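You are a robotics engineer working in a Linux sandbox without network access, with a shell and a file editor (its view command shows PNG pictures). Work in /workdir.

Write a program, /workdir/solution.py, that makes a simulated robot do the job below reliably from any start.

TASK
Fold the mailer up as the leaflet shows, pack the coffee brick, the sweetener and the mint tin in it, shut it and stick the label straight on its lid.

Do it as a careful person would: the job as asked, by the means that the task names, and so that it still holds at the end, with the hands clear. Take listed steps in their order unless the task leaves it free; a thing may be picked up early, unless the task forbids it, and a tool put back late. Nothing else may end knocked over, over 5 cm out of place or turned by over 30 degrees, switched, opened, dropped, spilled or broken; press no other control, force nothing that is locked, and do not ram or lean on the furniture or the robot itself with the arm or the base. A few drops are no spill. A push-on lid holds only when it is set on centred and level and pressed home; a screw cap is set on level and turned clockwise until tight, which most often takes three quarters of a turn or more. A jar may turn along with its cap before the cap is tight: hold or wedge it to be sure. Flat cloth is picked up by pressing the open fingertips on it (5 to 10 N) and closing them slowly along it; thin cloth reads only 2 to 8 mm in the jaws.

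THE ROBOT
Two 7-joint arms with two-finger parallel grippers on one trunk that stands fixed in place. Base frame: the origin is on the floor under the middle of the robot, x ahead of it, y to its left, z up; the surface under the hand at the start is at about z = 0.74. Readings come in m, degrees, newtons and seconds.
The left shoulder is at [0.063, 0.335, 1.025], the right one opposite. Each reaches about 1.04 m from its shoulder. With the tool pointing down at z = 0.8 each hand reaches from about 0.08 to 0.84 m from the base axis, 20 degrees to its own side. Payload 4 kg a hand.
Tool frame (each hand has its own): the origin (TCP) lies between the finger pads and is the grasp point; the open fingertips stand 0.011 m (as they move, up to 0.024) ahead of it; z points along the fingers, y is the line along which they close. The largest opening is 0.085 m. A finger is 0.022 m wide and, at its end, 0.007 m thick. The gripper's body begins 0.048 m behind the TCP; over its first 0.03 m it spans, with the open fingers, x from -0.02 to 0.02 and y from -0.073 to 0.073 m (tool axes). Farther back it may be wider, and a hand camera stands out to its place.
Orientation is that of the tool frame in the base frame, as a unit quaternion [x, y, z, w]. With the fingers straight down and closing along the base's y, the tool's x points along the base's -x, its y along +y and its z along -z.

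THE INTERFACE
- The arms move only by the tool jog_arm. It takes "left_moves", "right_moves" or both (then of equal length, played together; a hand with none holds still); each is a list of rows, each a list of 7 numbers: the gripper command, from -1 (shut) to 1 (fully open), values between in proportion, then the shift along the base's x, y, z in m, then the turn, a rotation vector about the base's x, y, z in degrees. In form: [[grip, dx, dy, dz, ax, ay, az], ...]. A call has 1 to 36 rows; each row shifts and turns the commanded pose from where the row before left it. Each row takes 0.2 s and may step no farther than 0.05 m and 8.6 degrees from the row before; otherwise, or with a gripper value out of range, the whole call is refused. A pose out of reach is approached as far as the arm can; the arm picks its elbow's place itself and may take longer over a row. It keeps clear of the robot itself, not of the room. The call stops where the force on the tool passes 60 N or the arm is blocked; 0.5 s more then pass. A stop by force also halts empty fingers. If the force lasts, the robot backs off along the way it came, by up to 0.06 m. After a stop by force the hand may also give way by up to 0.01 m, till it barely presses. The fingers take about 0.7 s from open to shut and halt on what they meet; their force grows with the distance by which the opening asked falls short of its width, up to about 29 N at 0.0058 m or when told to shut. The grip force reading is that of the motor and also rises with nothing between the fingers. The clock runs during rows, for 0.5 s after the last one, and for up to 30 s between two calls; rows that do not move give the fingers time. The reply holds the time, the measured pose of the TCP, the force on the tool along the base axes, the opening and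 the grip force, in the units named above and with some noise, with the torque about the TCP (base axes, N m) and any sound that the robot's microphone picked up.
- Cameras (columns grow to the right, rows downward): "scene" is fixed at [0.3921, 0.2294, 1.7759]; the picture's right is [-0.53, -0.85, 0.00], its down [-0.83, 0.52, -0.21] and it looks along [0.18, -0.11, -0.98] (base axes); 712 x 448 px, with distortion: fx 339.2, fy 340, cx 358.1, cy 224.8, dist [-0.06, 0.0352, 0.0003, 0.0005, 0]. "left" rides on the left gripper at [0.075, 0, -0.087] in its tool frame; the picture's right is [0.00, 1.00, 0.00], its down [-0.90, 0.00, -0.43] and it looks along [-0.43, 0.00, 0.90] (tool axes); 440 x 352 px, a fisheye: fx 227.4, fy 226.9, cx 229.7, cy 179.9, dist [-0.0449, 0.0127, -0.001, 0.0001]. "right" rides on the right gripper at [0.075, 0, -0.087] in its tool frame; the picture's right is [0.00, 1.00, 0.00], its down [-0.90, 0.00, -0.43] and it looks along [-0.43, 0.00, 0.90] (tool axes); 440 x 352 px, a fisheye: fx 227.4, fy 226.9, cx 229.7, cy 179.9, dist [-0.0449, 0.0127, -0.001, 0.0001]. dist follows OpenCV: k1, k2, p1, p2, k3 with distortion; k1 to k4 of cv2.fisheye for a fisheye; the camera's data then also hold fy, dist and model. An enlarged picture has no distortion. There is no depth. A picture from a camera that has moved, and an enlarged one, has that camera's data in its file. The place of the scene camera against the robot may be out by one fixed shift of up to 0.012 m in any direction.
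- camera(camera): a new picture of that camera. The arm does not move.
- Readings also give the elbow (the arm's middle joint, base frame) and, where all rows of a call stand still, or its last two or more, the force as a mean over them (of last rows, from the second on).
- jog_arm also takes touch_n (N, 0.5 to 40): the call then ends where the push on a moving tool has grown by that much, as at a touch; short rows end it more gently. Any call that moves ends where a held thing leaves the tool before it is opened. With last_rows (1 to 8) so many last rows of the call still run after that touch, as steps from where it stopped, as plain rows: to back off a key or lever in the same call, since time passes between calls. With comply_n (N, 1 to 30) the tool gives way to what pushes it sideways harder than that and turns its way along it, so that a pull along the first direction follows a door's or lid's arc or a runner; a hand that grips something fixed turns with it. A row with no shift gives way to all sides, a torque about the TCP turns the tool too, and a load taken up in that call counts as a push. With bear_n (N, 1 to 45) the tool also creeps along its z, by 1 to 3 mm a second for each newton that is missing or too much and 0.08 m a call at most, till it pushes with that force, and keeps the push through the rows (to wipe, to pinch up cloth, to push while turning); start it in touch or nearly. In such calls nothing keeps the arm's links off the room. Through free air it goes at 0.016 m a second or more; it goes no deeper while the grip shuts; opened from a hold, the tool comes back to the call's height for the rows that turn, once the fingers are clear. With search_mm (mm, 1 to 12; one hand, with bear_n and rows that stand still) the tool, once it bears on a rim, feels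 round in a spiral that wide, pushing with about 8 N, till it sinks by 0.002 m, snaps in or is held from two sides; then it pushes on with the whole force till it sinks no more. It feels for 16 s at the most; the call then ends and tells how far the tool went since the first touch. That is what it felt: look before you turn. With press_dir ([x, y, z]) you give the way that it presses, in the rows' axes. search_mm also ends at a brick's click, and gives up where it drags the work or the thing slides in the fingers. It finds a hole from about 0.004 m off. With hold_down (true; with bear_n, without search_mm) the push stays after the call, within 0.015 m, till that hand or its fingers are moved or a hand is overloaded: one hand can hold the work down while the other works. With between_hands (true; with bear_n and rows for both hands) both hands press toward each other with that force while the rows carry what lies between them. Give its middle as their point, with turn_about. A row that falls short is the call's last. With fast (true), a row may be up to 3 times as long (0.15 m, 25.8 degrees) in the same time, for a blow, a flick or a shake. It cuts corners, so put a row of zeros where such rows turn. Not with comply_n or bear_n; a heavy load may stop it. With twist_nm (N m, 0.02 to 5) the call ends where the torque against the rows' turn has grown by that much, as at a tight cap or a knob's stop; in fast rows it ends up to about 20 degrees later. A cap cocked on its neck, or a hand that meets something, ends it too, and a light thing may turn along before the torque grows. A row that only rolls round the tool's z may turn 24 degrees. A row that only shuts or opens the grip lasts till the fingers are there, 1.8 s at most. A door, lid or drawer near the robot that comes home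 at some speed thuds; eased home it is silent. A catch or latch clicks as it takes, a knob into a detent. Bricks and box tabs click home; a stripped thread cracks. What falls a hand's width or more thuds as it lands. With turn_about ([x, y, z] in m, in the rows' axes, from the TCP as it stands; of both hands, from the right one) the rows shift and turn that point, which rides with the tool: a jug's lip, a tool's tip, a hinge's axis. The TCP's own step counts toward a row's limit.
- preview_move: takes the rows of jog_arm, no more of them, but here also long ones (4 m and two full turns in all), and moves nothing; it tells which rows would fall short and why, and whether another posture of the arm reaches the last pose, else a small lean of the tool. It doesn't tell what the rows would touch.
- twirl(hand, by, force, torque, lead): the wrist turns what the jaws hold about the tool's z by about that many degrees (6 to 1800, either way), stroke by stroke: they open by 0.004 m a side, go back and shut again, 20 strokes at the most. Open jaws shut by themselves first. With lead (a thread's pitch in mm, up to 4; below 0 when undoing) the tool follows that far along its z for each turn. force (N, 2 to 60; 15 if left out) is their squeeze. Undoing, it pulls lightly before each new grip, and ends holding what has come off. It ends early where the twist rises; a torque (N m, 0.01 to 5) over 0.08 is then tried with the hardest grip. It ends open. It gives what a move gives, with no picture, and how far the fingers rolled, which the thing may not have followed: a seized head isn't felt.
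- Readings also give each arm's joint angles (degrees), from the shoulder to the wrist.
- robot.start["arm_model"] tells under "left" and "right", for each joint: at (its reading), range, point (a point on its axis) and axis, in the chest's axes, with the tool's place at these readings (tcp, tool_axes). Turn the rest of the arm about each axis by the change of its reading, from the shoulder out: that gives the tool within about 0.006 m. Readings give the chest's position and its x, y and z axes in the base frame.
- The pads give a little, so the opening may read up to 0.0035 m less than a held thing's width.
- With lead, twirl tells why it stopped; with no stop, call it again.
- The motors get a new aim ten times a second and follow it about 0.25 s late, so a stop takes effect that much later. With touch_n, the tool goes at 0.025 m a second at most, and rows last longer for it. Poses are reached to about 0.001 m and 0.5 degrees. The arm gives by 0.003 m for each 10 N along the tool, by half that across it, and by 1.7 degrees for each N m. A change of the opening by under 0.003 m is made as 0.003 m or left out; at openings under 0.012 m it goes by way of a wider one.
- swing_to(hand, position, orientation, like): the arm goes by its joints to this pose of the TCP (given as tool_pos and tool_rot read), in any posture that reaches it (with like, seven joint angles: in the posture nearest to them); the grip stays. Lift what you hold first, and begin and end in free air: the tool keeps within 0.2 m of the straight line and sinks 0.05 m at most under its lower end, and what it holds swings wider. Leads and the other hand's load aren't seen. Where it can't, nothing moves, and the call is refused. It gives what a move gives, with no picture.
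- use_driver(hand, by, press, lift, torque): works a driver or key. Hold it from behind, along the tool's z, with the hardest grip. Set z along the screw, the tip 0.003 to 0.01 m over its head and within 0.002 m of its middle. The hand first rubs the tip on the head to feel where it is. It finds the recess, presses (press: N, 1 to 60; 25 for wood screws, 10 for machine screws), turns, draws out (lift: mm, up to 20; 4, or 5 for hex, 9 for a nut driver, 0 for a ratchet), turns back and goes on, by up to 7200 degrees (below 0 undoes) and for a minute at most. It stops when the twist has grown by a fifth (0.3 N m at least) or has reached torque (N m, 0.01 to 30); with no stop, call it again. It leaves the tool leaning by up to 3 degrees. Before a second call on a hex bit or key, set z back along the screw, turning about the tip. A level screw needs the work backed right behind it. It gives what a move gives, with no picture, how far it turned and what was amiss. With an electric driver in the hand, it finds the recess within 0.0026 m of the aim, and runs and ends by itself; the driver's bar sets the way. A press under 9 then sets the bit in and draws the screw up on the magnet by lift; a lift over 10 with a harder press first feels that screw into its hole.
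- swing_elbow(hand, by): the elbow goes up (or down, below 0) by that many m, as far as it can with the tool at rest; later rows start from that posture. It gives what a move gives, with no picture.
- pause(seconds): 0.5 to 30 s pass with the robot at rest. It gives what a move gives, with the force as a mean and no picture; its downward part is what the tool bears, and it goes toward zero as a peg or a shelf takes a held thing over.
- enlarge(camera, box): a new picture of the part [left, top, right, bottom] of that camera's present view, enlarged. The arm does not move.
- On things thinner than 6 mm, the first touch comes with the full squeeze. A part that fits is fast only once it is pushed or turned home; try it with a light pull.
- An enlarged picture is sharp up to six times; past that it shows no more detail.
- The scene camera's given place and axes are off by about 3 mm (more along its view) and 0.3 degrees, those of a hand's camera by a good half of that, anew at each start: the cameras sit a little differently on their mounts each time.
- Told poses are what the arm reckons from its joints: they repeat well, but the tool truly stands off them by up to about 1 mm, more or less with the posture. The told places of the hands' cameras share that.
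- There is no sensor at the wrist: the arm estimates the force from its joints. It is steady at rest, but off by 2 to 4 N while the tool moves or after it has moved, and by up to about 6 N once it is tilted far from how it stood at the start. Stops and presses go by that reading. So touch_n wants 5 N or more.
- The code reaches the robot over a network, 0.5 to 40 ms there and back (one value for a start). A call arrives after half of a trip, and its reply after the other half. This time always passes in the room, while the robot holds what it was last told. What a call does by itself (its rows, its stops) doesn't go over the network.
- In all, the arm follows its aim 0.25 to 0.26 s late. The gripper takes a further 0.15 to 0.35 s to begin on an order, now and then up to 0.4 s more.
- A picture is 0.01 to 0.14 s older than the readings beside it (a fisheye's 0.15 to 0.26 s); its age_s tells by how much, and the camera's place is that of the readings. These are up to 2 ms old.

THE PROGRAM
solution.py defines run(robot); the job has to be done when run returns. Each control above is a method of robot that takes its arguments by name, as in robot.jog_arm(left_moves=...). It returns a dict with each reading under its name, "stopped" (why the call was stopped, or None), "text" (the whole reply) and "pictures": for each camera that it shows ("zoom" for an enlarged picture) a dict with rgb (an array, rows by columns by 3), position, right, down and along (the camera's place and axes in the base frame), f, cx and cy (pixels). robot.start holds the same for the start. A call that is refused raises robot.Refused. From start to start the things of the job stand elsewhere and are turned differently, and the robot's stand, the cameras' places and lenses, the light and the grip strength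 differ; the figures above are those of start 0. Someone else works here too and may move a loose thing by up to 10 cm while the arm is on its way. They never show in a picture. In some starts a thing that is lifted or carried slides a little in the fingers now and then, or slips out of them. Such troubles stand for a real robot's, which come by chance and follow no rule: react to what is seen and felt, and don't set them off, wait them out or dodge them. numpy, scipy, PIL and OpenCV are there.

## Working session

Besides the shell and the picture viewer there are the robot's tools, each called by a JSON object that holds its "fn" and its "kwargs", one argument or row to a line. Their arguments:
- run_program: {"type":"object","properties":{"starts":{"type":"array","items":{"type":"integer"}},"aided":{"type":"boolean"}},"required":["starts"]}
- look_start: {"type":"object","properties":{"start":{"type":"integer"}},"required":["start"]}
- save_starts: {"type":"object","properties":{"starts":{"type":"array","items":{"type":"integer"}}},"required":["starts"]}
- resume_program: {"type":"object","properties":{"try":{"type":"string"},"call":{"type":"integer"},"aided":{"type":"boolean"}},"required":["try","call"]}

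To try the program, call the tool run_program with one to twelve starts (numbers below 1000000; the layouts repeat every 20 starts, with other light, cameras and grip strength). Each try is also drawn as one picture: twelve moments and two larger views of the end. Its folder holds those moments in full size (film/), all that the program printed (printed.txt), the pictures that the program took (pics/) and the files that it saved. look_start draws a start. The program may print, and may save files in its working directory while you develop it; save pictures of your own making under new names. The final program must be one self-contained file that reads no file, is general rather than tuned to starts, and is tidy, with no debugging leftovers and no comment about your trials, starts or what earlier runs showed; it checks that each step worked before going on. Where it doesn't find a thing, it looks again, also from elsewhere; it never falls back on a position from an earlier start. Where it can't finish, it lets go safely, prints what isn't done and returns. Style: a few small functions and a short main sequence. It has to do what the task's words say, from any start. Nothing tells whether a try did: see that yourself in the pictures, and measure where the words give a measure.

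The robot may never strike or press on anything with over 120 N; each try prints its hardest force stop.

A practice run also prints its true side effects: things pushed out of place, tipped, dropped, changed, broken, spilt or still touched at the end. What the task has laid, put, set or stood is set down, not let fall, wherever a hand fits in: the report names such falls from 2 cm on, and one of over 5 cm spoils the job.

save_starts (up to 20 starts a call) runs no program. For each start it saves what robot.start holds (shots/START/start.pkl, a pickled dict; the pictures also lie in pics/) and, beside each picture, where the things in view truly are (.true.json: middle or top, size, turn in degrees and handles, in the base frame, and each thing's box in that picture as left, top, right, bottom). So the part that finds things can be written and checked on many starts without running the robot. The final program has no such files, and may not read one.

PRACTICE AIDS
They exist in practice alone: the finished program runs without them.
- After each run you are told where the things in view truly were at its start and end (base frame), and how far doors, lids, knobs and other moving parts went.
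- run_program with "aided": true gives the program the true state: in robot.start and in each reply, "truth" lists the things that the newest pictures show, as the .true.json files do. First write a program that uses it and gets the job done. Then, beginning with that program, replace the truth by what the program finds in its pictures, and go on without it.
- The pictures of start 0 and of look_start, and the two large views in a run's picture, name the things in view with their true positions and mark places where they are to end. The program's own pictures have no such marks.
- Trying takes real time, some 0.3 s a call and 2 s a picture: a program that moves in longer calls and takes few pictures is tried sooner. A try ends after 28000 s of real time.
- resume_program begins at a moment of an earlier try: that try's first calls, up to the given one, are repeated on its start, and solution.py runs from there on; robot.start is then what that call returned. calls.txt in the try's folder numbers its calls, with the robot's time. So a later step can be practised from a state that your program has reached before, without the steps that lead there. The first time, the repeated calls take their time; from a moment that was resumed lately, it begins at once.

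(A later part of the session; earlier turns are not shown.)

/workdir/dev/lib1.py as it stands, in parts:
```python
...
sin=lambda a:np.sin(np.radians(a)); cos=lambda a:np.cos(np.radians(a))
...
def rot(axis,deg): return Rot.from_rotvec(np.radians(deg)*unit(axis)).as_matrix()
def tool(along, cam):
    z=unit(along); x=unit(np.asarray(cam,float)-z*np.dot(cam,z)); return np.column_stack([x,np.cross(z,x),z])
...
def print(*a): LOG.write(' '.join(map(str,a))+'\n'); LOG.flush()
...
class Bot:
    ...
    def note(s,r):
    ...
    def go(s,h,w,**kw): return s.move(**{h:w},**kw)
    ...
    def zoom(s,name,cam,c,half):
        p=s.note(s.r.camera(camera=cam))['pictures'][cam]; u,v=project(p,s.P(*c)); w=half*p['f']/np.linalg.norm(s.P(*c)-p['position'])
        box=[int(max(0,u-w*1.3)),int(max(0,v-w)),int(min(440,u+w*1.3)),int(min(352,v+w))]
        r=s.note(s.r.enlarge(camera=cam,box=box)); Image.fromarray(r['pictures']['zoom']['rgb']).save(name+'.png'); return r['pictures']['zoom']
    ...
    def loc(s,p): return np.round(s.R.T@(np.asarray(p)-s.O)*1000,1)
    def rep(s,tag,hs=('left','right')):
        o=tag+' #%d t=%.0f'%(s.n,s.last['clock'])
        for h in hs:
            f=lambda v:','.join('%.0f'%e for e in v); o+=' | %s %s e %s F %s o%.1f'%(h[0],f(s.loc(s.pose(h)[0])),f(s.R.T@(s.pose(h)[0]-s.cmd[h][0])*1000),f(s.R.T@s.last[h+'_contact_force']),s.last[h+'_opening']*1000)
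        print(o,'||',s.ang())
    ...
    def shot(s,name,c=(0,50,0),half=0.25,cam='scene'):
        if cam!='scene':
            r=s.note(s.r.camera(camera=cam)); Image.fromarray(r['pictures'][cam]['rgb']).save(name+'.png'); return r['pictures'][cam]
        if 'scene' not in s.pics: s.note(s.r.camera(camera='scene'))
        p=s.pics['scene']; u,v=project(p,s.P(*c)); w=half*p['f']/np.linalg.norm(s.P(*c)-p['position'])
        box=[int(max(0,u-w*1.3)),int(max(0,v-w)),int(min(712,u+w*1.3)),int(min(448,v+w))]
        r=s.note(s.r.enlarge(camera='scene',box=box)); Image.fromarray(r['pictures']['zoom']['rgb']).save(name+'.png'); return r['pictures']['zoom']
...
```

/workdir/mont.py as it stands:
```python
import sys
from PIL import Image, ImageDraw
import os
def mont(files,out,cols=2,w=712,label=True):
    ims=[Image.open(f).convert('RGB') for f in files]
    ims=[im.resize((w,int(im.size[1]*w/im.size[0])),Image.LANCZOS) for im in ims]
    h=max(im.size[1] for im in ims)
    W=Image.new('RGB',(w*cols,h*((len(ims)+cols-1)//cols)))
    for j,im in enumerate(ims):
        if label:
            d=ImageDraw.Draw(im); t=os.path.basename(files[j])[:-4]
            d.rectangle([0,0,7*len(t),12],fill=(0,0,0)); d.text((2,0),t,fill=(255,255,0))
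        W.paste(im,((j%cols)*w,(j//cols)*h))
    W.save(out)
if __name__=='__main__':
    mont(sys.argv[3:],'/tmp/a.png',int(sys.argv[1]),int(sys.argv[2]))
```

```bash
cd /workdir; ls; ls dev; cat dev/lib1.py; cat dev/e6.py
```

```text
dev
last.sh
mont.py
pics
runs
shots
solution.py
start0
viz.py
e1.py
e2.py
e3.py
e4.py
e5.py
e6.py
kin.py
lib0.py
lib1.py
s1.py
s2.py
s3.py
import numpy as np, cv2, pickle
from scipy.spatial.transform import Rotation as Rot
from PIL import Image
np.set_printoptions(precision=1, suppress=True, linewidth=160)
X, Y, Z = np.eye(3)
sin=lambda a:np.sin(np.radians(a)); cos=lambda a:np.cos(np.radians(a))
def unit(v): v=np.asarray(v,float); return v/np.linalg.norm(v)
def rot(axis,deg): return Rot.from_rotvec(np.radians(deg)*unit(axis)).as_matrix()
def tool(along, cam):
    z=unit(along); x=unit(np.asarray(cam,float)-z*np.dot(cam,z)); return np.column_stack([x,np.cross(z,x),z])
def project(p,P):
    P=np.asarray(P,float); d=P-np.asarray(p['position'])
    x,y,z=d@np.asarray(p['right']),d@np.asarray(p['down']),d@np.asarray(p['along'])
    k=p.get('dist'); fy=p.get('fy',p['f'])
    if p.get('model')=='fisheye':
        r=np.hypot(x,y)+1e-12; t=np.arctan2(r,z); td=t*(1+k[0]*t**2+k[1]*t**4+k[2]*t**6+k[3]*t**8)
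        u,v=x/r*td,y/r*td
    else:
        u,v=x/z,y/z
        if k is not None:
            r2=u*u+v*v; s=1+k[0]*r2+k[1]*r2**2+k[4]*r2**3
            u,v=u*s+2*k[2]*u*v+k[3]*(r2+2*u*u),v*s+k[2]*(r2+2*v*v)+2*k[3]*u*v
    return np.stack([p['f']*u+p['cx'],fy*v+p['cy']],-1)
TIP=0.0235
LOG=open('log.txt','w')
def print(*a): LOG.write(' '.join(map(str,a))+'\n'); LOG.flush()
def G(mm): return float(np.clip(mm/42.5-1,-1,1))
class Halt(Exception): pass
class Bot:
    """poses in the mailer frame, mm; waypoints (x,y,z[,R][,grip mm])"""
    def __init__(s,robot):
        s.r=robot; s.last=robot.start; s.cmd={}; s.grip={}; s.pics=dict(robot.start.get('pictures',{})); s.T={}; s.now={}
        for h in ('left','right'):
            s.cmd[h]=s.pose(h); s.grip[h]=G(s.last[h+'_opening']*1000)
            if s.grip[h]<-0.9: s.grip[h]=-1
        s.note(robot.start)
        if 'mailer' not in s.T: s.note(robot.camera(camera='scene'))
        s.frame()
    def note(s,r):
        s.n=getattr(s,'n',-1)+1
        if 'left_tool_pos' in r: s.last=r
        s.pics.update(r.get('pictures') or {})
        t=r.get('truth')
        if t:
            s.now={}
            for x in (t if isinstance(t,list) else t['things']): s.T[x['name']]=x; s.now[x['name']]=x
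        return r
    def pose(s,h):
        R=Rot.from_quat(s.last[h+'_tool_rot']).as_matrix()
        return np.array(s.last[h+'_tool_pos'])+R[:,2]*TIP,R
    def sync(s,h): s.cmd[h]=s.pose(h)
    def parse(s,h,w):
        p,R=s.cmd[h]; w=list(w); g=None
        if w and np.ndim(w[0])==0 and len(w)>=3: p=s.P(*w[:3]); w=w[3:]
        for e in w:
            if np.ndim(e)==2: R=s.R@e
            elif np.ndim(e)==1: p=s.P(*e)
            else: g=G(e)
        return p,R,g
    def move(s,left=None,right=None,speed=0.15,turn=40,wait=0,**kw):
        W={h:(w if isinstance(w,list) else [w]) for h,w in (('left',left),('right',right)) if w is not None}
        rows={h:[] for h in W}
        for k in range(max(len(w) for w in W.values())):
            goal={};n=1
            for h,w in W.items():
                p0,R0=s.cmd[h]; p1,R1,g=s.parse(h,w[min(k,len(w)-1)])
                if g is not None: s.grip[h]=g
                rv=Rot.from_matrix(R1@R0.T).as_rotvec(); goal[h]=(p0,R0,p1,R1,rv)
                n=max(n,int(np.ceil(np.linalg.norm(p1-p0)/(min(speed,0.22)*0.2)-1e-6)),int(np.ceil(np.degrees(np.linalg.norm(rv))/(min(turn,42)*0.2)-1e-6)))
            for h,(p0,R0,p1,R1,rv) in goal.items():
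                prev=p0-R0[:,2]*TIP
                for i in range(1,n+1):
                    R=Rot.from_rotvec(rv*i/n).as_matrix()@R0; t=p0+(p1-p0)*i/n-R[:,2]*TIP
                    rows[h].append([float(s.grip[h]),*map(float,t-prev),*map(float,np.degrees(rv)/n)]); prev=t
                s.cmd[h]=(p1,R1)
        for h in rows: rows[h]+=[[float(s.grip[h]),0,0,0,0,0,0]]*wait
        N=len(next(iter(rows.values())))
        for i in range(0,N,36):
            r=s.note(s.r.jog_arm(**{h+'_moves':v[i:i+36] for h,v in rows.items()},**kw)); short=False
            for l in r['text'].split('\n'):
                if any(w in l for w in ('short','sound','click','heard','note','reach')): print('   TEXT',l[:200]); short|='short' in l
            if r['stopped'] or short:
                print('   STOP',(r['stopped'] or '')[:90])
                for h in rows: s.sync(h)
                if 'held thing' not in (r['stopped'] or '') and 'touch_n' not in kw: s.rep('HALT'); s.shot('halt'); raise Halt
                if 'held thing' in (r['stopped'] or ''): return s.move(**{h:w[-1] for h,w in W.items()},speed=speed,turn=turn,wait=wait,**kw)
                break
        if 'bear_n' in kw or 'comply_n' in kw:
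            for h in rows: s.sync(h)
        return r
    def go(s,h,w,**kw): return s.move(**{h:w},**kw)
    def frame(s):
        m=s.T.get('mailer',dict(centre=[0.496,-0.001],yaw=-90)); s.O=np.array([*m['centre'][:2],0.74]); s.R=rot(Z,m['yaw']+90)@rot(Z,-90)
    def on(s,name):
        m=s.T[name]; s.O=np.array([*m['centre'][:2],0.74]); s.R=rot(Z,m['yaw'])
    def zoom(s,name,cam,c,half):
        p=s.note(s.r.camera(camera=cam))['pictures'][cam]; u,v=project(p,s.P(*c)); w=half*p['f']/np.linalg.norm(s.P(*c)-p['position'])
        box=[int(max(0,u-w*1.3)),int(max(0,v-w)),int(min(440,u+w*1.3)),int(min(352,v+w))]
        r=s.note(s.r.enlarge(camera=cam,box=box)); Image.fromarray(r['pictures']['zoom']['rgb']).save(name+'.png'); return r['pictures']['zoom']
    def P(s,x,y,z): return s.O+s.R@np.array([x,y,z])/1000
    def loc(s,p): return np.round(s.R.T@(np.asarray(p)-s.O)*1000,1)
    def rep(s,tag,hs=('left','right')):
        o=tag+' #%d t=%.0f'%(s.n,s.last['clock'])
        for h in hs:
            f=lambda v:','.join('%.0f'%e for e in v); o+=' | %s %s e %s F %s o%.1f'%(h[0],f(s.loc(s.pose(h)[0])),f(s.R.T@(s.pose(h)[0]-s.cmd[h][0])*1000),f(s.R.T@s.last[h+'_contact_force']),s.last[h+'_opening']*1000)
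        print(o,'||',s.ang())
    def ang(s):
        ab=lambda n:''.join(w[0] for w in n.split()[1:]) if n not in('mailer lid',) else 'lid'
        m=s.now.get('mailer')
        if getattr(s,'only',None): return (' '.join(map(str,(s.loc(m['centre'])[:2],m['yaw'],m['tilt']))) if m else '')+' '+' '.join('%s=%.0f'%(ab(n),t['now']) for n,t in sorted(s.now.items()) if 'now' in t and ab(n) in s.only)
        return (' '.join(map(str,(s.loc(m['centre'])[:2],m['yaw'],m['tilt']))) if m else '')+' '+(' '.join('%s=%.0f'%(ab(n),t['now']) for n,t in sorted(s.now.items()) if 'now' in t and n.startswith('mailer') and abs(t['now'])>1.5))
    def shot(s,name,c=(0,50,0),half=0.25,cam='scene'):
        if cam!='scene':
            r=s.note(s.r.camera(camera=cam)); Image.fromarray(r['pictures'][cam]['rgb']).save(name+'.png'); return r['pictures'][cam]
        if 'scene' not in s.pics: s.note(s.r.camera(camera='scene'))
        p=s.pics['scene']; u,v=project(p,s.P(*c)); w=half*p['f']/np.linalg.norm(s.P(*c)-p['position'])
        box=[int(max(0,u-w*1.3)),int(max(0,v-w)),int(min(712,u+w*1.3)),int(min(448,v+w))]
        r=s.note(s.r.enlarge(camera='scene',box=box)); Image.fromarray(r['pictures']['zoom']['rgb']).save(name+'.png'); return r['pictures']['zoom']
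    def swing(s,h,tip,R,grip=None,j3=0,like=None):
        tip=s.P(*tip); R=s.R@R
        t=tip-R[:,2]*TIP; w=t-R[:,2]*0.31; sg=1 if h=='right' else -1
        j1=np.degrees(np.arctan2(sg*w[1]+0.335,w[0]-0.06))
        c=R[:,0]-R[2,0]/(R[2,2]-1)*(R[:,2]-Z); j7=(sg*np.degrees(np.arctan2(c[1],c[0]))-j1+180)%360-180
        r=s.note(s.r.swing_to(hand=h,position=list(map(float,t)),orientation=list(map(float,Rot.from_matrix(R).as_quat())),like=like or [float(j1),40,j3,85,0,55,float(j7)]))
        s.cmd[h]=(tip,R)
        if r['stopped']: print('   SWINGSTOP',r['stopped']); s.sync(h)
        if grip is not None and G(grip)!=s.grip[h]: s.go(h,(grip,))
        print('   swing',h,s.last[h+'_joint angles'])
    def hold(s,h,x,y,n=35):
        s.go(h,[(x,y,40),(x,y,11)])
        s.go(h,(),wait=8,bear_n=n,hold_down=True,press_dir=[0,0,-1])
    def lift(s,h,z=60):
        p=s.loc(s.pose(h)[0]); s.go(h,(p[0],p[1],z))
    def pause(s,t): s.note(s.r.pause(seconds=t))
def run(robot):
    try: main(Bot(robot))
    except Halt: pass
def LR(beta,a):
    f=np.array([0,cos(beta),-sin(beta)]); return tool(cos(a)*f+sin(a)*X,(cos(a)*X-sin(a)*f)*np.sign(a))
def at(beta,s,yf=-15.8,x=0,n=0,z=75,a=35): return (x,yf-s*cos(beta)+n*sin(beta),z+s*sin(beta)+n*cos(beta),LR(beta,a))
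def lab(b,n=None):
    b.note(b.r.camera(camera='left')); t=b.T['label']; f=b.T.get('label feeder'); print('    label',b.loc(t['centre']),t['yaw'],t['tilt'],t['foot_top_z'],'feeder',f and b.loc(f['centre']))
def main(b):
    b.only=('x',); h='left'; B=15; b.note(b.r.camera(camera=h)); b.on('label')
    b.go(h,(*at(B,60,x=-25),24)); b.go(h,at(B,15),speed=0.04,wait=1)
    b.go(h,(*at(B,16),0),wait=10); b.rep('shut',[h])
    b.go(h,at(B,16,n=8)[:3]+(16,),wait=3); b.rep('open',[h])
    for d in (2,5): b.go(h,at(B,16+d,n=8),speed=0.02,wait=3); b.rep('openpull',[h])
    b.go(h,at(B,16,n=8),speed=0.02); b.go(h,at(B,16,n=-6),speed=0.02,wait=3); b.rep('opendown',[h]); lab(b); b.zoom('z0',h,(0,-20,75),0.05)
    b.go(h,(*at(B,16),0),wait=5); b.rep('shut',[h])
    for nm,w in (('+x',at(B,16,x=9)),('-x',at(B,16,x=-9)),('tw+',at(B,16,a=45)),('tw-',at(B,16,a=25)),('push',at(B,10)),('pull',at(B,22)),('up',at(B,16,n=7)),('dn',at(B,16,n=-4))):
        b.go(h,w,speed=0.02,wait=10); b.rep(nm,[h]); b.go(h,at(B,16),speed=0.02)
    b.go(h,at(B,18)); b.pause(30); b.go(h,at(B,22)); b.pause(30); b.rep('long',[h]); lab(b)
```

```bash
cd /workdir; cat dev/s1.py dev/s2.py dev/s3.py dev/e5.py; cat last.sh
```

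```text
def hold(b,h,x,y,n=32,side=(0,0),z=9):
    b.go(h,[(x,y,z+60),(x,y,z+5)])
    f0=np.array(b.last[h+'_contact_force'])
    b.go(h,(x,y,z-14),speed=0.04,wait=2)
    for i in range(2):
        f=b.R.T@(b.last[h+'_contact_force']-f0)
        d=(f-[*side,n])/[1.5,1.5,1.8]
        b.go(h,tuple(b.loc(b.cmd[h][0])+d),speed=0.04,wait=2)
def unhold(b,h,z=100):
    p=b.loc(b.pose(h)[0]); b.go(h,[(p[0],p[1],p[2]+2),(p[0],p[1],z)],speed=0.08)
def pry(b,h,edge,out,L,n,rise,gap=6,far=0):
    """push on a free edge with n newtons and raise it"""
    edge=np.array(edge,float); out=unit(out); d=list(b.R@[*-out,0])
    p=edge+out*(11.3+gap)
    b.go(h,[(*(p+out*far),50),(*(p+out*far),6),(*p,4)]); b.go(h,[(*p,-1.0),(*(p-out*(gap+4)),-1.0)],speed=0.03,wait=1)
    b.go(h,(),wait=5,bear_n=n,press_dir=d)
    p=b.loc(b.cmd[h][0])[:2]
    b.go(h,[(*(p-out*(L-np.sqrt(L*L-z*z))),z) for z in np.linspace(0,rise,5)[1:]],speed=0.02,bear_n=n,press_dir=d); b.rep('pried',[h])
def back_off(b,h,out,far=25):
    p=b.loc(b.pose(h)[0]); q=p[:2]+unit(out)*far; b.go(h,(*q,p[2]),wait=2); b.sync(h)
def slide(b,xy,yaw,dg=1):
    at=lambda s,o,z:np.array((s*(173.3+o),s*dg*(74.3+o),z))
    H=(('left',-1),('right',1))
    for h,s in H: b.swing(h,at(s,9,100),tool((0,0,-1),(s,0,0)),0)
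    b.move(**{h:[tuple(at(s,9,10))] for h,s in H})
    b.move(**{h:[tuple(at(s,9,-0.7)),tuple(at(s,-2.5,-0.7))] for h,s in H},speed=0.03,wait=1); b.rep('caged')
    a=yaw-np.degrees(np.arctan2(b.R[1,0],b.R[0,0])); d=b.loc([*xy,0.74])
    b.move(**{h:[(*(d*t+rot(Z,a*t)@at(s,-2.5,-0.7)),rot(Z,a*t)@tool((0,0,-1),(s,0,0))) for t in np.linspace(0,1,6)[1:]] for h,s in H},speed=0.08,wait=1); b.rep('slid')
    b.O=np.array([*xy,0.74]); b.R=rot(Z,yaw)
    b.move(**{h:[tuple(at(s,-2.5,0.5)),tuple(at(s,9,1)),tuple(at(s,9,100))] for h,s in H},speed=0.1); b.rep('free')
    b.frame(); print(b.T['mailer']['centre'],b.T['mailer']['yaw'])
def flap(b):
    h='right'
    b.go('left',(-20,180,130,tool((0.7,0,-1),(-1,0,0))))
    b.swing(h,(60,330,130),tool((-0.36,0,-1),(0,1,0)))
    hold(b,'left',-20,180,side=(0,-3))
    pry(b,h,(45,328.5),(0,1),63.5,14,33); back_off(b,h,(0,1)); b.frame()
    pry(b,h,(45,328.5),(0,1),63.5,12,43); p=b.loc(b.cmd[h][0]); b.go(h,[(45,p[1]-15,47),(45,270,47)],speed=0.06); b.rep('over'); back_off(b,h,(0,1),60); b.frame()
    def at(a,r=48,x=65): return (x,265+11.3+r*cos(a)+1.2*sin(a),2.7+r*sin(a)-1.2*cos(a))
    b.go(h,[(65,325,38),(65,295,42)]+[at(t) for t in (90,105,120,135)],speed=0.1,wait=1); b.rep('fold')
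    b.go(h,[at(120),at(90),(65,305,50),(65,305,100)]); b.rep('rest',['right'])
    unhold(b,'left',120); b.frame()
def back_wall(b):
    h='right'
    b.go('left',(-200,20,120,tool((0.6,0,-1),(-1,0,0))))
    hold(b,'left',-200,20)
    RP=lambda psi:tool((-0.0,-cos(psi),-sin(psi)),(1,0,0)); R0=198.5
    b.go(h,[(30,275,110,RP(100),85)]); b.go(h,[(30,275,25)])
    b.go(h,(0,),wait=3); b.go(h,(30,263,35),wait=2); b.rep('pinch')
    arc=lambda L:[(30,66.5+R0*cos(a)+35*cos(psi),1.2+R0*sin(a)+35*sin(psi),RP(psi)) for a,psi in L]
    b.go(h,arc(((10,100),(20,100),(35,100),(50,100),(70,100),(90,103),(110,112),(122,115))),speed=0.1); b.rep('arc',[h]); b.pause(3)
    b.go(h,arc(((105,105),(90,92))),speed=0.1)
    b.go(h,(85,),wait=2); p=b.loc(b.cmd[h][0]); b.go(h,(p[0],p[1]+30,p[2]+60)); b.sync(h); b.shot('a'); b.rep('let go')
def back_over(b):
    h='right'
    def at(a,r=130,x=20): return (x,66.5+r*cos(a)+11.3+1.2*sin(a),1.2+r*sin(a)-1.2*cos(a))
    b.go(h,[(20,250,290,tool((-0.2,0,-1),(0,1,0)),0),(20,250,130),(20,160,125)]+[at(t) for t in (75,90,105,120)]+[at(122,90),at(124,52)],speed=0.12); b.rep('lid124')
    for t in (140,152,160,165): b.go(h,at(t,52),speed=0.04); b.pause(2); b.rep('lid%d'%t,[h])
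    b.shot('b'); b.pause(5); b.rep('held',[h])
    b.go(h,[at(t,52) for t in (140,120,100)]+[(20,140,60),(200,170,200)],speed=0.12); unhold(b,'left',150); b.sync('left'); b.shot('c'); b.frame(); b.rep('back'); b.shot('l',cam='left'); b.rep('back')
def carry(b,h,xy,yaw=-90):
    s=1 if h=='right' else -1; R=tool((0,0,-1),(s,0,0))
    b.go(h,[(s*45,-70,150,R,60),(s*45,-70,35)]); b.go(h,(0,),wait=3); b.rep('wall',[h])
    a=yaw-np.degrees(np.arctan2(b.R[1,0],b.R[0,0])); d=b.loc([*xy,0.74])
    b.go(h,(*(d+rot(Z,a)@(s*45,-68,35)),rot(Z,a)@R),speed=0.08,wait=1); b.O=np.array([*xy,0.74]); b.R=rot(Z,yaw)
    b.go(h,(60,),wait=2); b.go(h,(s*45,-70,120)); b.shot('carried'); b.rep('carried',[h]); b.frame()
def front_wall(b):
    b.go('left',(-20,40,100,tool((0.7,-0.1,-1),(-1,0,0))))
    b.swing('right',(25,-152,80),tool((0,0,-1),(0,-1,0)))
    hold(b,'left',0,45,side=(0,3))
    pry(b,'right',(25,-135),(0,-1),68.5,14,35); back_off(b,'right',(0,-1)); b.frame()
    pry(b,'right',(25,-135),(0,-1),68.5,12,46); p=b.loc(b.cmd['right'][0]); b.go('right',[(25,p[1]+15,50),(25,-72,50)],speed=0.06); back_off(b,'right',(0,-1),70); b.frame()
    def at(a,r=52,x=70): return (x,-66.5-11.3-r*cos(a)-1.2*sin(a),1.2+r*sin(a)-1.2*cos(a))
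    b.go('right',[(70,-140,38),(70,-100,45)]+[at(t) for t in (90,105,120,135,150)],speed=0.1,wait=1)
    b.go('right',at(156),speed=0.05); b.pause(10); b.rep('fold')
    b.go('right',[at(140),at(120),at(90),(70,-110,50),(70,-130,120)]); b.rep('rest',['right'])
    unhold(b,'left',130); b.frame()
def drag(b,h,p,d):
    b.go(h,[(*p,90),(*p,14)]); b.go(h,(*p,-2),speed=0.05,wait=1)
    q=np.add(p,d); b.go(h,(*(q+unit(d)*5),-2),speed=0.06,wait=1); b.go(h,(*q,-2)); b.rep('drag',[h]); unhold(b,h); b.frame()
def ears(b,h,s,peak=150):
    for e,R in ((-1,tool((-0.45*s,-0.2,-1),(s,0,0))),(1,tool((-0.55*s,0.35,-1),(s,0,0)))):
        def at(a,r=50,z=14):
            o=11+4*sin(a)
            return (s*(100+r*cos(a)+o*sin(a)),e*(69-r*sin(a)+o*cos(a)),z)
        b.go(h,[(s*200,e*30,110,R),(s*190,e*140,110),(s*143,e*140,14),(s*143,e*115,14)])
        b.go(h,[at(a) for a in (0,30,60,90)],speed=0.08); b.rep("ear90",[h])
        b.go(h,[at(a) for a in (110,135,peak)],speed=0.08,wait=2); b.pause(1); b.rep('ear',[h])
        b.shot('ear%d%d'%(s,e),c=(0,0,30),half=0.17)
        b.go(h,[at(a) for a in (135,110,90,70)]+[(s*150,e*10,40),(s*190,e*10,110)],speed=0.1); b.rep('rest',[h])
def side_crease(b,h,s):
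    b.go(h,(s*265,0,110,tool((0,0,-1),(s,0,0)),0))
    pry(b,h,(s*246,-8),(s,0),74,10,46)
    p=b.loc(b.cmd[h][0]); b.go(h,[(p[0]-s*15,-10,46),(s*195,-20,45),(s*175,-20,40),(s*150,-20,40),(s*135,-20,40)],speed=0.06); b.pause(1); b.rep('creased',[h]); b.shot('cr'); assert b.T['mailer %s inner wall'%h]['now']+b.T['mailer %s wall top'%h]['now']>60
    b.go(h,[(s*200,-20,45),(s*235,-20,45)]); b.sync(h)
def side_up(b,h,s):
    pry(b,h,(s*180,-18),(s,0),74,10,48,far=35)
    p=b.loc(b.cmd[h][0]); b.go(h,[(p[0]-s*15,-18,50),(s*116,-18,50)],speed=0.06); b.pause(1); b.shot('up%d'%s,c=(s*60,0,30),half=0.17); b.rep('up',[h]); 
    b.go(h,[(s*190,-18,50)]); b.sync(h); b.go(h,(s*230,-18,120)); b.shot('rest%d'%s,c=(s*60,0,30),half=0.17); b.rep('rest',[h])
def side_roll(b,h,s):
    w=50
    def at(beta,r,off,lean,g=w):
        u=np.array([cos(beta),sin(beta)]); n=np.array([-sin(beta),cos(beta)]); c=np.array([103.2,1.2])+r*u+off*n+np.array([-cos(lean),sin(lean)])*g/2
        return (s*c[0],0,c[1],rot(Y,s*lean)@tool((0,0.4,-1),(0,1,0)),g)
    b.go(h,at(50,110,-12,50))
    b.go(h,[at(*a) for a in ((50,70,-12,50),(50,55,-9,50),(70,55,-2,50),(87,55,-2,45),(87,55,-2,30),(87,55,-2,15),(87,50,-2,5),(87,38,-2,0,46),(88,28,-2,0,36),(90,22,-2,0,24))],speed=0.06); b.rep('roll',[h])
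    b.go(h,(s*97,0,20,16),speed=0.03,wait=2)
    b.go(h,(s*99.5,0,20,11),speed=0.03,wait=3); b.rep('c11',[h])
    b.go(h,(s*99.5,0,5),speed=0.02,wait=2); b.go(h,(0,),wait=3); b.rep('shut',[h])
    for i in range(2): b.go(h,(),wait=25,bear_n=44,press_dir=[0,0,-1]); b.rep('bear',[h])
    b.go(h,(s*100,0,25,30),speed=0.03,wait=2); b.sync(h); b.rep('open',[h]); b.go(h,(s*100,-20,150));  b.go(h,(s*250,-50,200)); b.shot('done%d'%s,c=(s*60,0,30),half=0.17); b.rep('done',[h])
def square_walls(b,h,s):
    R=tool((-0.3*s,0,-1),(s,0,0))
    b.go(h,[(s*200,-60,120,R),(s*75,-115,110),(s*75,-115,50)]); b.go(h,(s*75,-72,50),speed=0.05,wait=1); b.rep('fw',[h]); b.go(h,[(s*75,-115,50),(s*75,-115,120),(s*220,0,240),(s*200,150,240),(s*65,150,230),(s*65,140,180)])
    b.go(h,(s*65,58,180),speed=0.06,wait=1); b.rep('bw',[h]); b.go(h,[(s*65,120,180),(s*65,140,240),(s*220,140,240),(s*240,0,200)]); b.shot('sq',c=(s*60,0,30),half=0.17); b.rep('squared',[h])
LEAN=tool((0,0.4,-1),(0,1,0))
def pick(b,h,name,R0,w):
    t=b.T[name]; p=b.loc(t['centre']); a=t['yaw']-b.T['mailer']['yaw']-90 if 'tin' not in name else 0
    a=(a+90)%180-90; R=rot(Z,a)@R0
    b.go(h,[(-280,-60,140),(p[0],p[1],130,R,80)]); b.go(h,(p[0],p[1],7),speed=0.12); f0=b.last[h+'_contact_force'][2]; b.go(h,(0,),wait=3); b.rep('grip '+name,[h])
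    b.go(h,(p[0],p[1],120),wait=3); b.rep('lifted',[h])
def put(b,h,R,x,y,w,slide=None):
    b.go(h,[(-280,-60,130,R),(x,y-35,130),(x,y,85)]); b.go(h,(x,y,10),speed=0.08); b.rep('down',[h])
    if slide is not None: b.go(h,(slide,y,10),speed=0.05); x=slide
    b.go(h,(x,y,9),speed=0.03); b.go(h,(w+5,),wait=2); b.rep('put',[h]); b.go(h,[(x,y,80),(x,y-35,130)]); 
def pack(b):
    h='left'
    b.swing(h,(-300,-30,170),LEAN,80)
    pick(b,h,'coffee brick',LEAN,48); put(b,h,LEAN,-34,2,48)
    pick(b,h,'sweetener',LEAN,46); put(b,h,LEAN,32,2,46,11)
    R=tool((0,0,-1),(-1,0,0)); pick(b,h,'mint tin',R,51); put(b,h,R,65,-4,51,47)
    b.go(h,(-250,-50,200)); b.shot('packed',c=(0,0,30),half=0.17); b.rep('packed'); b.frame()
def wall_hold(b,h,s):
    b.go(h,[(s*200,-40,170,tool((-s*0.62,0,-1),(s,0,0)),60),(s*112,-15,130)]); hold(b,h,s*104,-15,z=62,n=32,side=(s*8,0)); b.rep('hold',[h])
def wing(b,h,s,peak=184):
    def at(a,r=48,z=130):
        az=np.interp(a,[0,60,160],[0,10,50]); o=np.interp(a,[0,60,160],[8,6,4])
        return (s*(92.5+r*cos(a)-o*sin(a)*-1),66.5-r*sin(a)+o*cos(a),z,tool((-s*cos(az),sin(az),-0.75),Z))
    b.go(h,[(s*230,60,190,at(0)[3],0),(s*190,100,165),(s*143,95,130)])
    for A in ((0,20,45,70,90,120,145,165,peak),):
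        b.go(h,[at(a) for a in A],speed=0.08); b.rep('wing%d'%A[-1],[h])
    b.go(h,[at(a) for a in (160,140,115,90,75)]+[(s*200,-20,190)],speed=0.1); b.rep('rest',[h])

def shut_lid(b,h):
    H=np.array([66.5,70.1])
    def clamp(al,psi,r=48,w=82):
        L=np.array([-cos(al),sin(al)]); N=np.array([sin(al),cos(al)]); C=H+129.6*L
        f=180-al+psi; F=C+r*np.array([cos(f),sin(f)])+1.2*np.array([sin(f),-cos(f)])
        q=F-H-1.2*N; u=q@L-np.sqrt(w*w-(q@N)**2); B=H+u*L+1.2*N
        d=unit(B-F); a=np.array([d[1],-d[0]]); c=(F+B)/2+a*12.5
        return (0,c[0],c[1],tool((0,a[0],a[1]),(1,0,0)),w)
    R=tool((0,0,-1),(1,0,0))
    def back(al,u): return (0,66.5-u*cos(al)+1.2*sin(al)-41,70.1+u*sin(al)+1.2*cos(al)-12.5,R,82)
    b.go(h,[(230,0,240,R,82),(0,42,250),(0,42,172)])
    b.go(h,[back(*a) for a in ((88,112),(78,112),(68,112),(58,108),(50,90))],speed=0.06); b.rep('lid')
    for a in ((46,90),(40,96),(34,104),(30,109),(26,109),(22,107,38)):
        b.go(h,clamp(*a),speed=0.04)
    def down(al,u,t):
        B=H+u*np.array([-cos(al),sin(al)])+1.2*np.array([sin(al),cos(al)]); a=np.array([sin(t),-cos(t)]); c=B-42*np.array([cos(t),sin(t)])+12.5*a
        return (0,*c,tool((0,*a),(1,0,0)),84)
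    for a in ((18,56,0),(12,56,-4),(6,56,-7),(0,56,-10),(-4,56,-10),(-8,56,-10)): b.go(h,down(*a),speed=0.04); b.rep('home',[h])
    b.go(h,(0,-35,110)); b.rep('off',[h]); assert b.T['mailer lid']['now']>80; b.go(h,(0,-50,110,R,0),wait=2); b.go(h,(0,-50,75),speed=0.05); b.go(h,(0,-50,62),speed=0.03,wait=3); b.rep('press',[h]); b.go(h,[(0,-50,150),(250,-50,200)]); b.shot('shut',c=(0,0,80),half=0.15); b.rep('shut',[h])
def fold_flap(b,h):
    R=tool((0,0,-1),(1,0,0)); f=lambda y,z,w=60:(0,y+w/2,z-6,R,w)
    b.go(h,[(230,0,290,R,60),(200,120,290),f(85,290),f(80,246)])
    b.go(h,[f(y,z) for y,z in ((58,244),(42,238),(28,222),(20,200),(20,178),(26,160))],speed=0.06); b.rep('flap',[h])
    b.go(h,(0,55,150,30),speed=0.04,wait=1); b.rep('c30',[h]); b.go(h,(0,64,150,0),speed=0.04,wait=3); b.rep('c0',[h])
    b.go(h,(0,50,152,50),wait=2); b.go(h,[f(24,165),f(18,185),f(18,215),f(18,240),(230,0,250)],speed=0.1); b.shot('flap',c=(0,0,100),half=0.2); b.rep('rest',[h])
def fold_flap(b,h):
    R=tool((0,0,-1),(1,0,0)); f=lambda y,z,w=60:(0,y+w/2,z-6,R,w)
    b.go(h,[(230,0,290,R,60),(200,120,290),f(85,290),f(80,246)])
    b.go(h,[f(y,z) for y,z in ((58,244),(42,238),(28,222),(20,200),(20,178),(24,166))],speed=0.06); b.rep('flap',[h])
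    b.go(h,[f(18,185),f(18,215),f(18,240),f(18,270),(230,0,270)],speed=0.1); b.shot('flap',c=(0,0,100),half=0.2); b.rep('rest',[h])
def shut_lid(b,h):
    H=np.array([66.5,70.1])
    def clamp(al,psi,r=48,w=82):
        L=np.array([-cos(al),sin(al)]); N=np.array([sin(al),cos(al)]); C=H+129.6*L
        f=180-al+psi; F=C+r*np.array([cos(f),sin(f)])+1.2*np.array([sin(f),-cos(f)])
        q=F-H-1.2*N; u=q@L-np.sqrt(w*w-(q@N)**2); B=H+u*L+1.2*N
        d=unit(B-F); a=np.array([d[1],-d[0]]); c=(F+B)/2+a*12.5
        return (0,c[0],c[1],tool((0,a[0],a[1]),(1,0,0)),w)
    R=tool((0,0,-1),(1,0,0))
    def down(al,u,t):
        B=H+u*np.array([-cos(al),sin(al)])+1.2*np.array([sin(al),cos(al)]); a=np.array([sin(t),-cos(t)]); c=B-42*np.array([cos(t),sin(t)])+12.5*a
        return (0,*c,tool((0,*a),(1,0,0)),84)
    b.go(h,[(230,0,270,R,84),(0,42,270),(0,42,200)])
    for a in ((88,122,0),(78,120,-3),(70,118,-10),(60,112,-18)): b.go(h,down(*a),speed=0.06); b.rep('lid',[h])
    for a in ((50,55),(46,70),(40,90),(34,104),(30,109),(26,109),(22,107,38)):
        b.go(h,clamp(*a),speed=0.04); b.rep('clamp',[h])
    for a in ((18,56,0),(12,56,-4),(6,56,-7),(0,56,-10),(-4,56,-10),(-8,56,-10)): b.go(h,down(*a),speed=0.04); b.rep('home',[h])
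    b.go(h,(0,-35,110)); b.rep('off',[h])
def main(b):
    b.only=('lid','tf','llw','rlw')
    b.note(b.r.camera(camera='scene')); b.frame()
    wall_hold(b,'left',-1)
    fold_flap(b,'right')
    b.swing('right',(230,0,200),tool((-1,0,-0.75),Z),0)
    wing(b,'right',1)
    unhold(b,'left',130); b.sync('left'); b.go('left',(-230,-30,200)); b.frame()
    b.swing('right',(200,-40,170),tool((-0.62,0,-1),(1,0,0)),60)
    wall_hold(b,'right',1)
    b.swing('left',(-230,0,200),tool((1,0,-0.75),Z),0)
    wing(b,'left',-1)
    unhold(b,'right',130); b.sync('right'); b.go('right',(230,-30,200)); b.frame()
    b.swing('left',(-200,-40,170),tool((0.62,0,-1),(-1,0,0)),60)
    wall_hold(b,'left',-1)
    shut_lid(b,'right')
    for t in (1,2,4,15):
        b.pause(t); b.note(b.r.camera(camera='scene')); b.rep('t',[])
    unhold(b,'left',130); b.sync('left'); b.go('left',(-230,-30,200)); b.go('right',(230,-30,200))
    for t in (1,30):
        b.pause(t); b.note(b.r.camera(camera='scene')); b.rep('t',[])
    b.shot('end',c=(0,0,80),half=0.15)
#!/bin/bash
# usage: last.sh [cols width pics...]
d=$(ls -d /workdir/runs/* | tail -1); cd $d; echo $d; cat log.txt | cut -c1-220
rm -f /tmp/a.png; if [ $# -gt 0 ]; then c=$1; w=$2; shift; shift; if [ $# -eq 0 ]; then set -- $(ls *.png | grep -v film); fi; python3 /workdir/mont.py $c $w $(ls $@ halt.png 2>/dev/null | uniq); fi
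```

```bash
cd /workdir; ./last.sh; ls runs/066* ; tail -45 runs/066*/calls.txt | cut -c1-160
```

```text
/workdir/runs/066_start2
shut #5 t=807 | l 0,-31,79 e 0,0,0 F -3,1,4 o0.4 ||  
open #6 t=809 | l -0,-29,87 e -0,-0,0 F -3,1,1 o16.0 ||  
openpull #7 t=810 | l 0,-31,87 e 0,0,0 F -3,1,1 o16.0 ||  
openpull #8 t=811 | l -0,-34,88 e -0,-0,-0 F -3,1,1 o16.0 ||  
opendown #10 t=814 | l 0,-33,73 e 0,-0,-0 F -3,1,2 o16.0 ||  
    label [ 0.  0. 75.] -100.0 0 [0.814, 0.816] feeder [-0.2 35.5 37. ]
shut #14 t=816 | l 0,-32,80 e 0,-1,0 F -2,-1,3 o0.4 ||  
+x #15 t=819 | l 0,-31,79 e -9,-0,-0 F -15,-8,7 o0.4 ||  
-x #17 t=824 | l 0,-32,80 e 9,-1,0 F 12,9,2 o0.4 ||  
tw+ #19 t=828 | l 1,-32,80 e 1,-1,0 F 0,0,4 o0.4 ||  
tw- #21 t=832 | l 0,-31,79 e 0,0,0 F 1,2,2 o0.4 ||  
push #23 t=835 | l 1,-31,79 e 1,-6,2 F -4,-10,6 o0.4 ||  
pull #25 t=839 | l 0,-32,79 e 0,6,-1 F 7,13,-2 o0.4 ||  
up #27 t=843 | l 1,-32,80 e 1,-2,-6 F 3,2,-3 o0.4 ||  
dn #29 t=847 | l 1,-32,79 e 1,0,4 F -1,-0,6 o0.4 ||  
long #34 t=910 | l -1,-36,80 e -1,1,-1 F -5,4,-1 o0.4 ||  
    label [-6.9 -1.2 79. ] -100.0 0 [0.815, 0.824] feeder [-1.2 35.3 37. ]
calls.txt
film
film.png
log.txt
pics
printed.txt
solution.py
z0.png
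370 782.8 s camera
371 782.8 s camera
372 785.2 s swing_to
373 786.9 s jog_arm
374 788.4 s jog_arm
375 789.9 s jog_arm
376 791.0 s jog_arm
377 792.1 s jog_arm
378 799.7 s swing_to
379 800.9 s jog_arm
380 800.9 s camera
381 801.0 s camera
382 802.5 s jog_arm
383 804.6 s jog_arm
384 807.3 s jog_arm
385 808.6 s jog_arm
386 810.0 s jog_arm
387 811.3 s jog_arm
388 812.2 s jog_arm
389 814.1 s jog_arm
390 814.2 s camera
391 814.2 s camera
392 814.2 s enlarge
393 816.2 s jog_arm
394 819.3 s jog_arm
395 820.5 s jog_arm
396 823.6 s jog_arm
397 824.7 s jog_arm
398 827.6 s jog_arm
399 828.5 s jog_arm
400 831.5 s jog_arm
401 832.4 s jog_arm
402 835.3 s jog_arm
403 836.2 s jog_arm
404 839.1 s jog_arm
405 840.1 s jog_arm
406 843.0 s jog_arm
407 843.9 s jog_arm
408 846.6 s jog_arm
409 847.4 s jog_arm
410 848.1 s jog_arm
411 878.6 s pause
412 879.3 s jog_arm
413 909.9 s pause
414 909.9 s camera
```

```bash
cd /workdir; cat > dev/e7.py <<'EOF'
def LR(beta,a):
    f=np.array([0,cos(beta),-sin(beta)]); return tool(cos(a)*f+sin(a)*X,(cos(a)*X-sin(a)*f)*np.sign(a))
def at(beta,s,yf=-15.8,x=0,n=0,z=75,a=35): return (x,yf-s*cos(beta)+n*sin(beta),z+s*sin(beta)+n*cos(beta),LR(beta,a))
def lab(b,n=None):
    b.note(b.r.camera(camera='left')); t=b.T['label']; f=b.T.get('label feeder'); print('    label',b.loc(t['centre']),t['yaw'],t['tilt'],t['foot_top_z'],'feeder',f and b.loc(f['centre']))
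def main(b):
    b.only=('x',); h='left'; B=15; b.note(b.r.camera(camera=h)); b.O=np.array([0.611,-0.319,0.74]); b.R=rot(Z,-100)
    b.grip[h]=-1
    print(b.T['label']); b.zoom('z0',h,(0,-10,75),0.07); b.shot('z1',c=(0,0,75),half=0.12)
    for s,n in ((26,0),(32,0),(40,0),(40,10),(60,20),(80,40)):
        b.go(h,at(B,s,n=n),speed=0.02,wait=3); b.rep('pull',[h]); lab(b)
    b.zoom('z2',h,(0,-50,100),0.09); b.shot('z3',c=(0,0,75),half=0.12)
EOF
cat dev/lib1.py dev/s1.py dev/e7.py > solution.py
```

```text
(no output)
```

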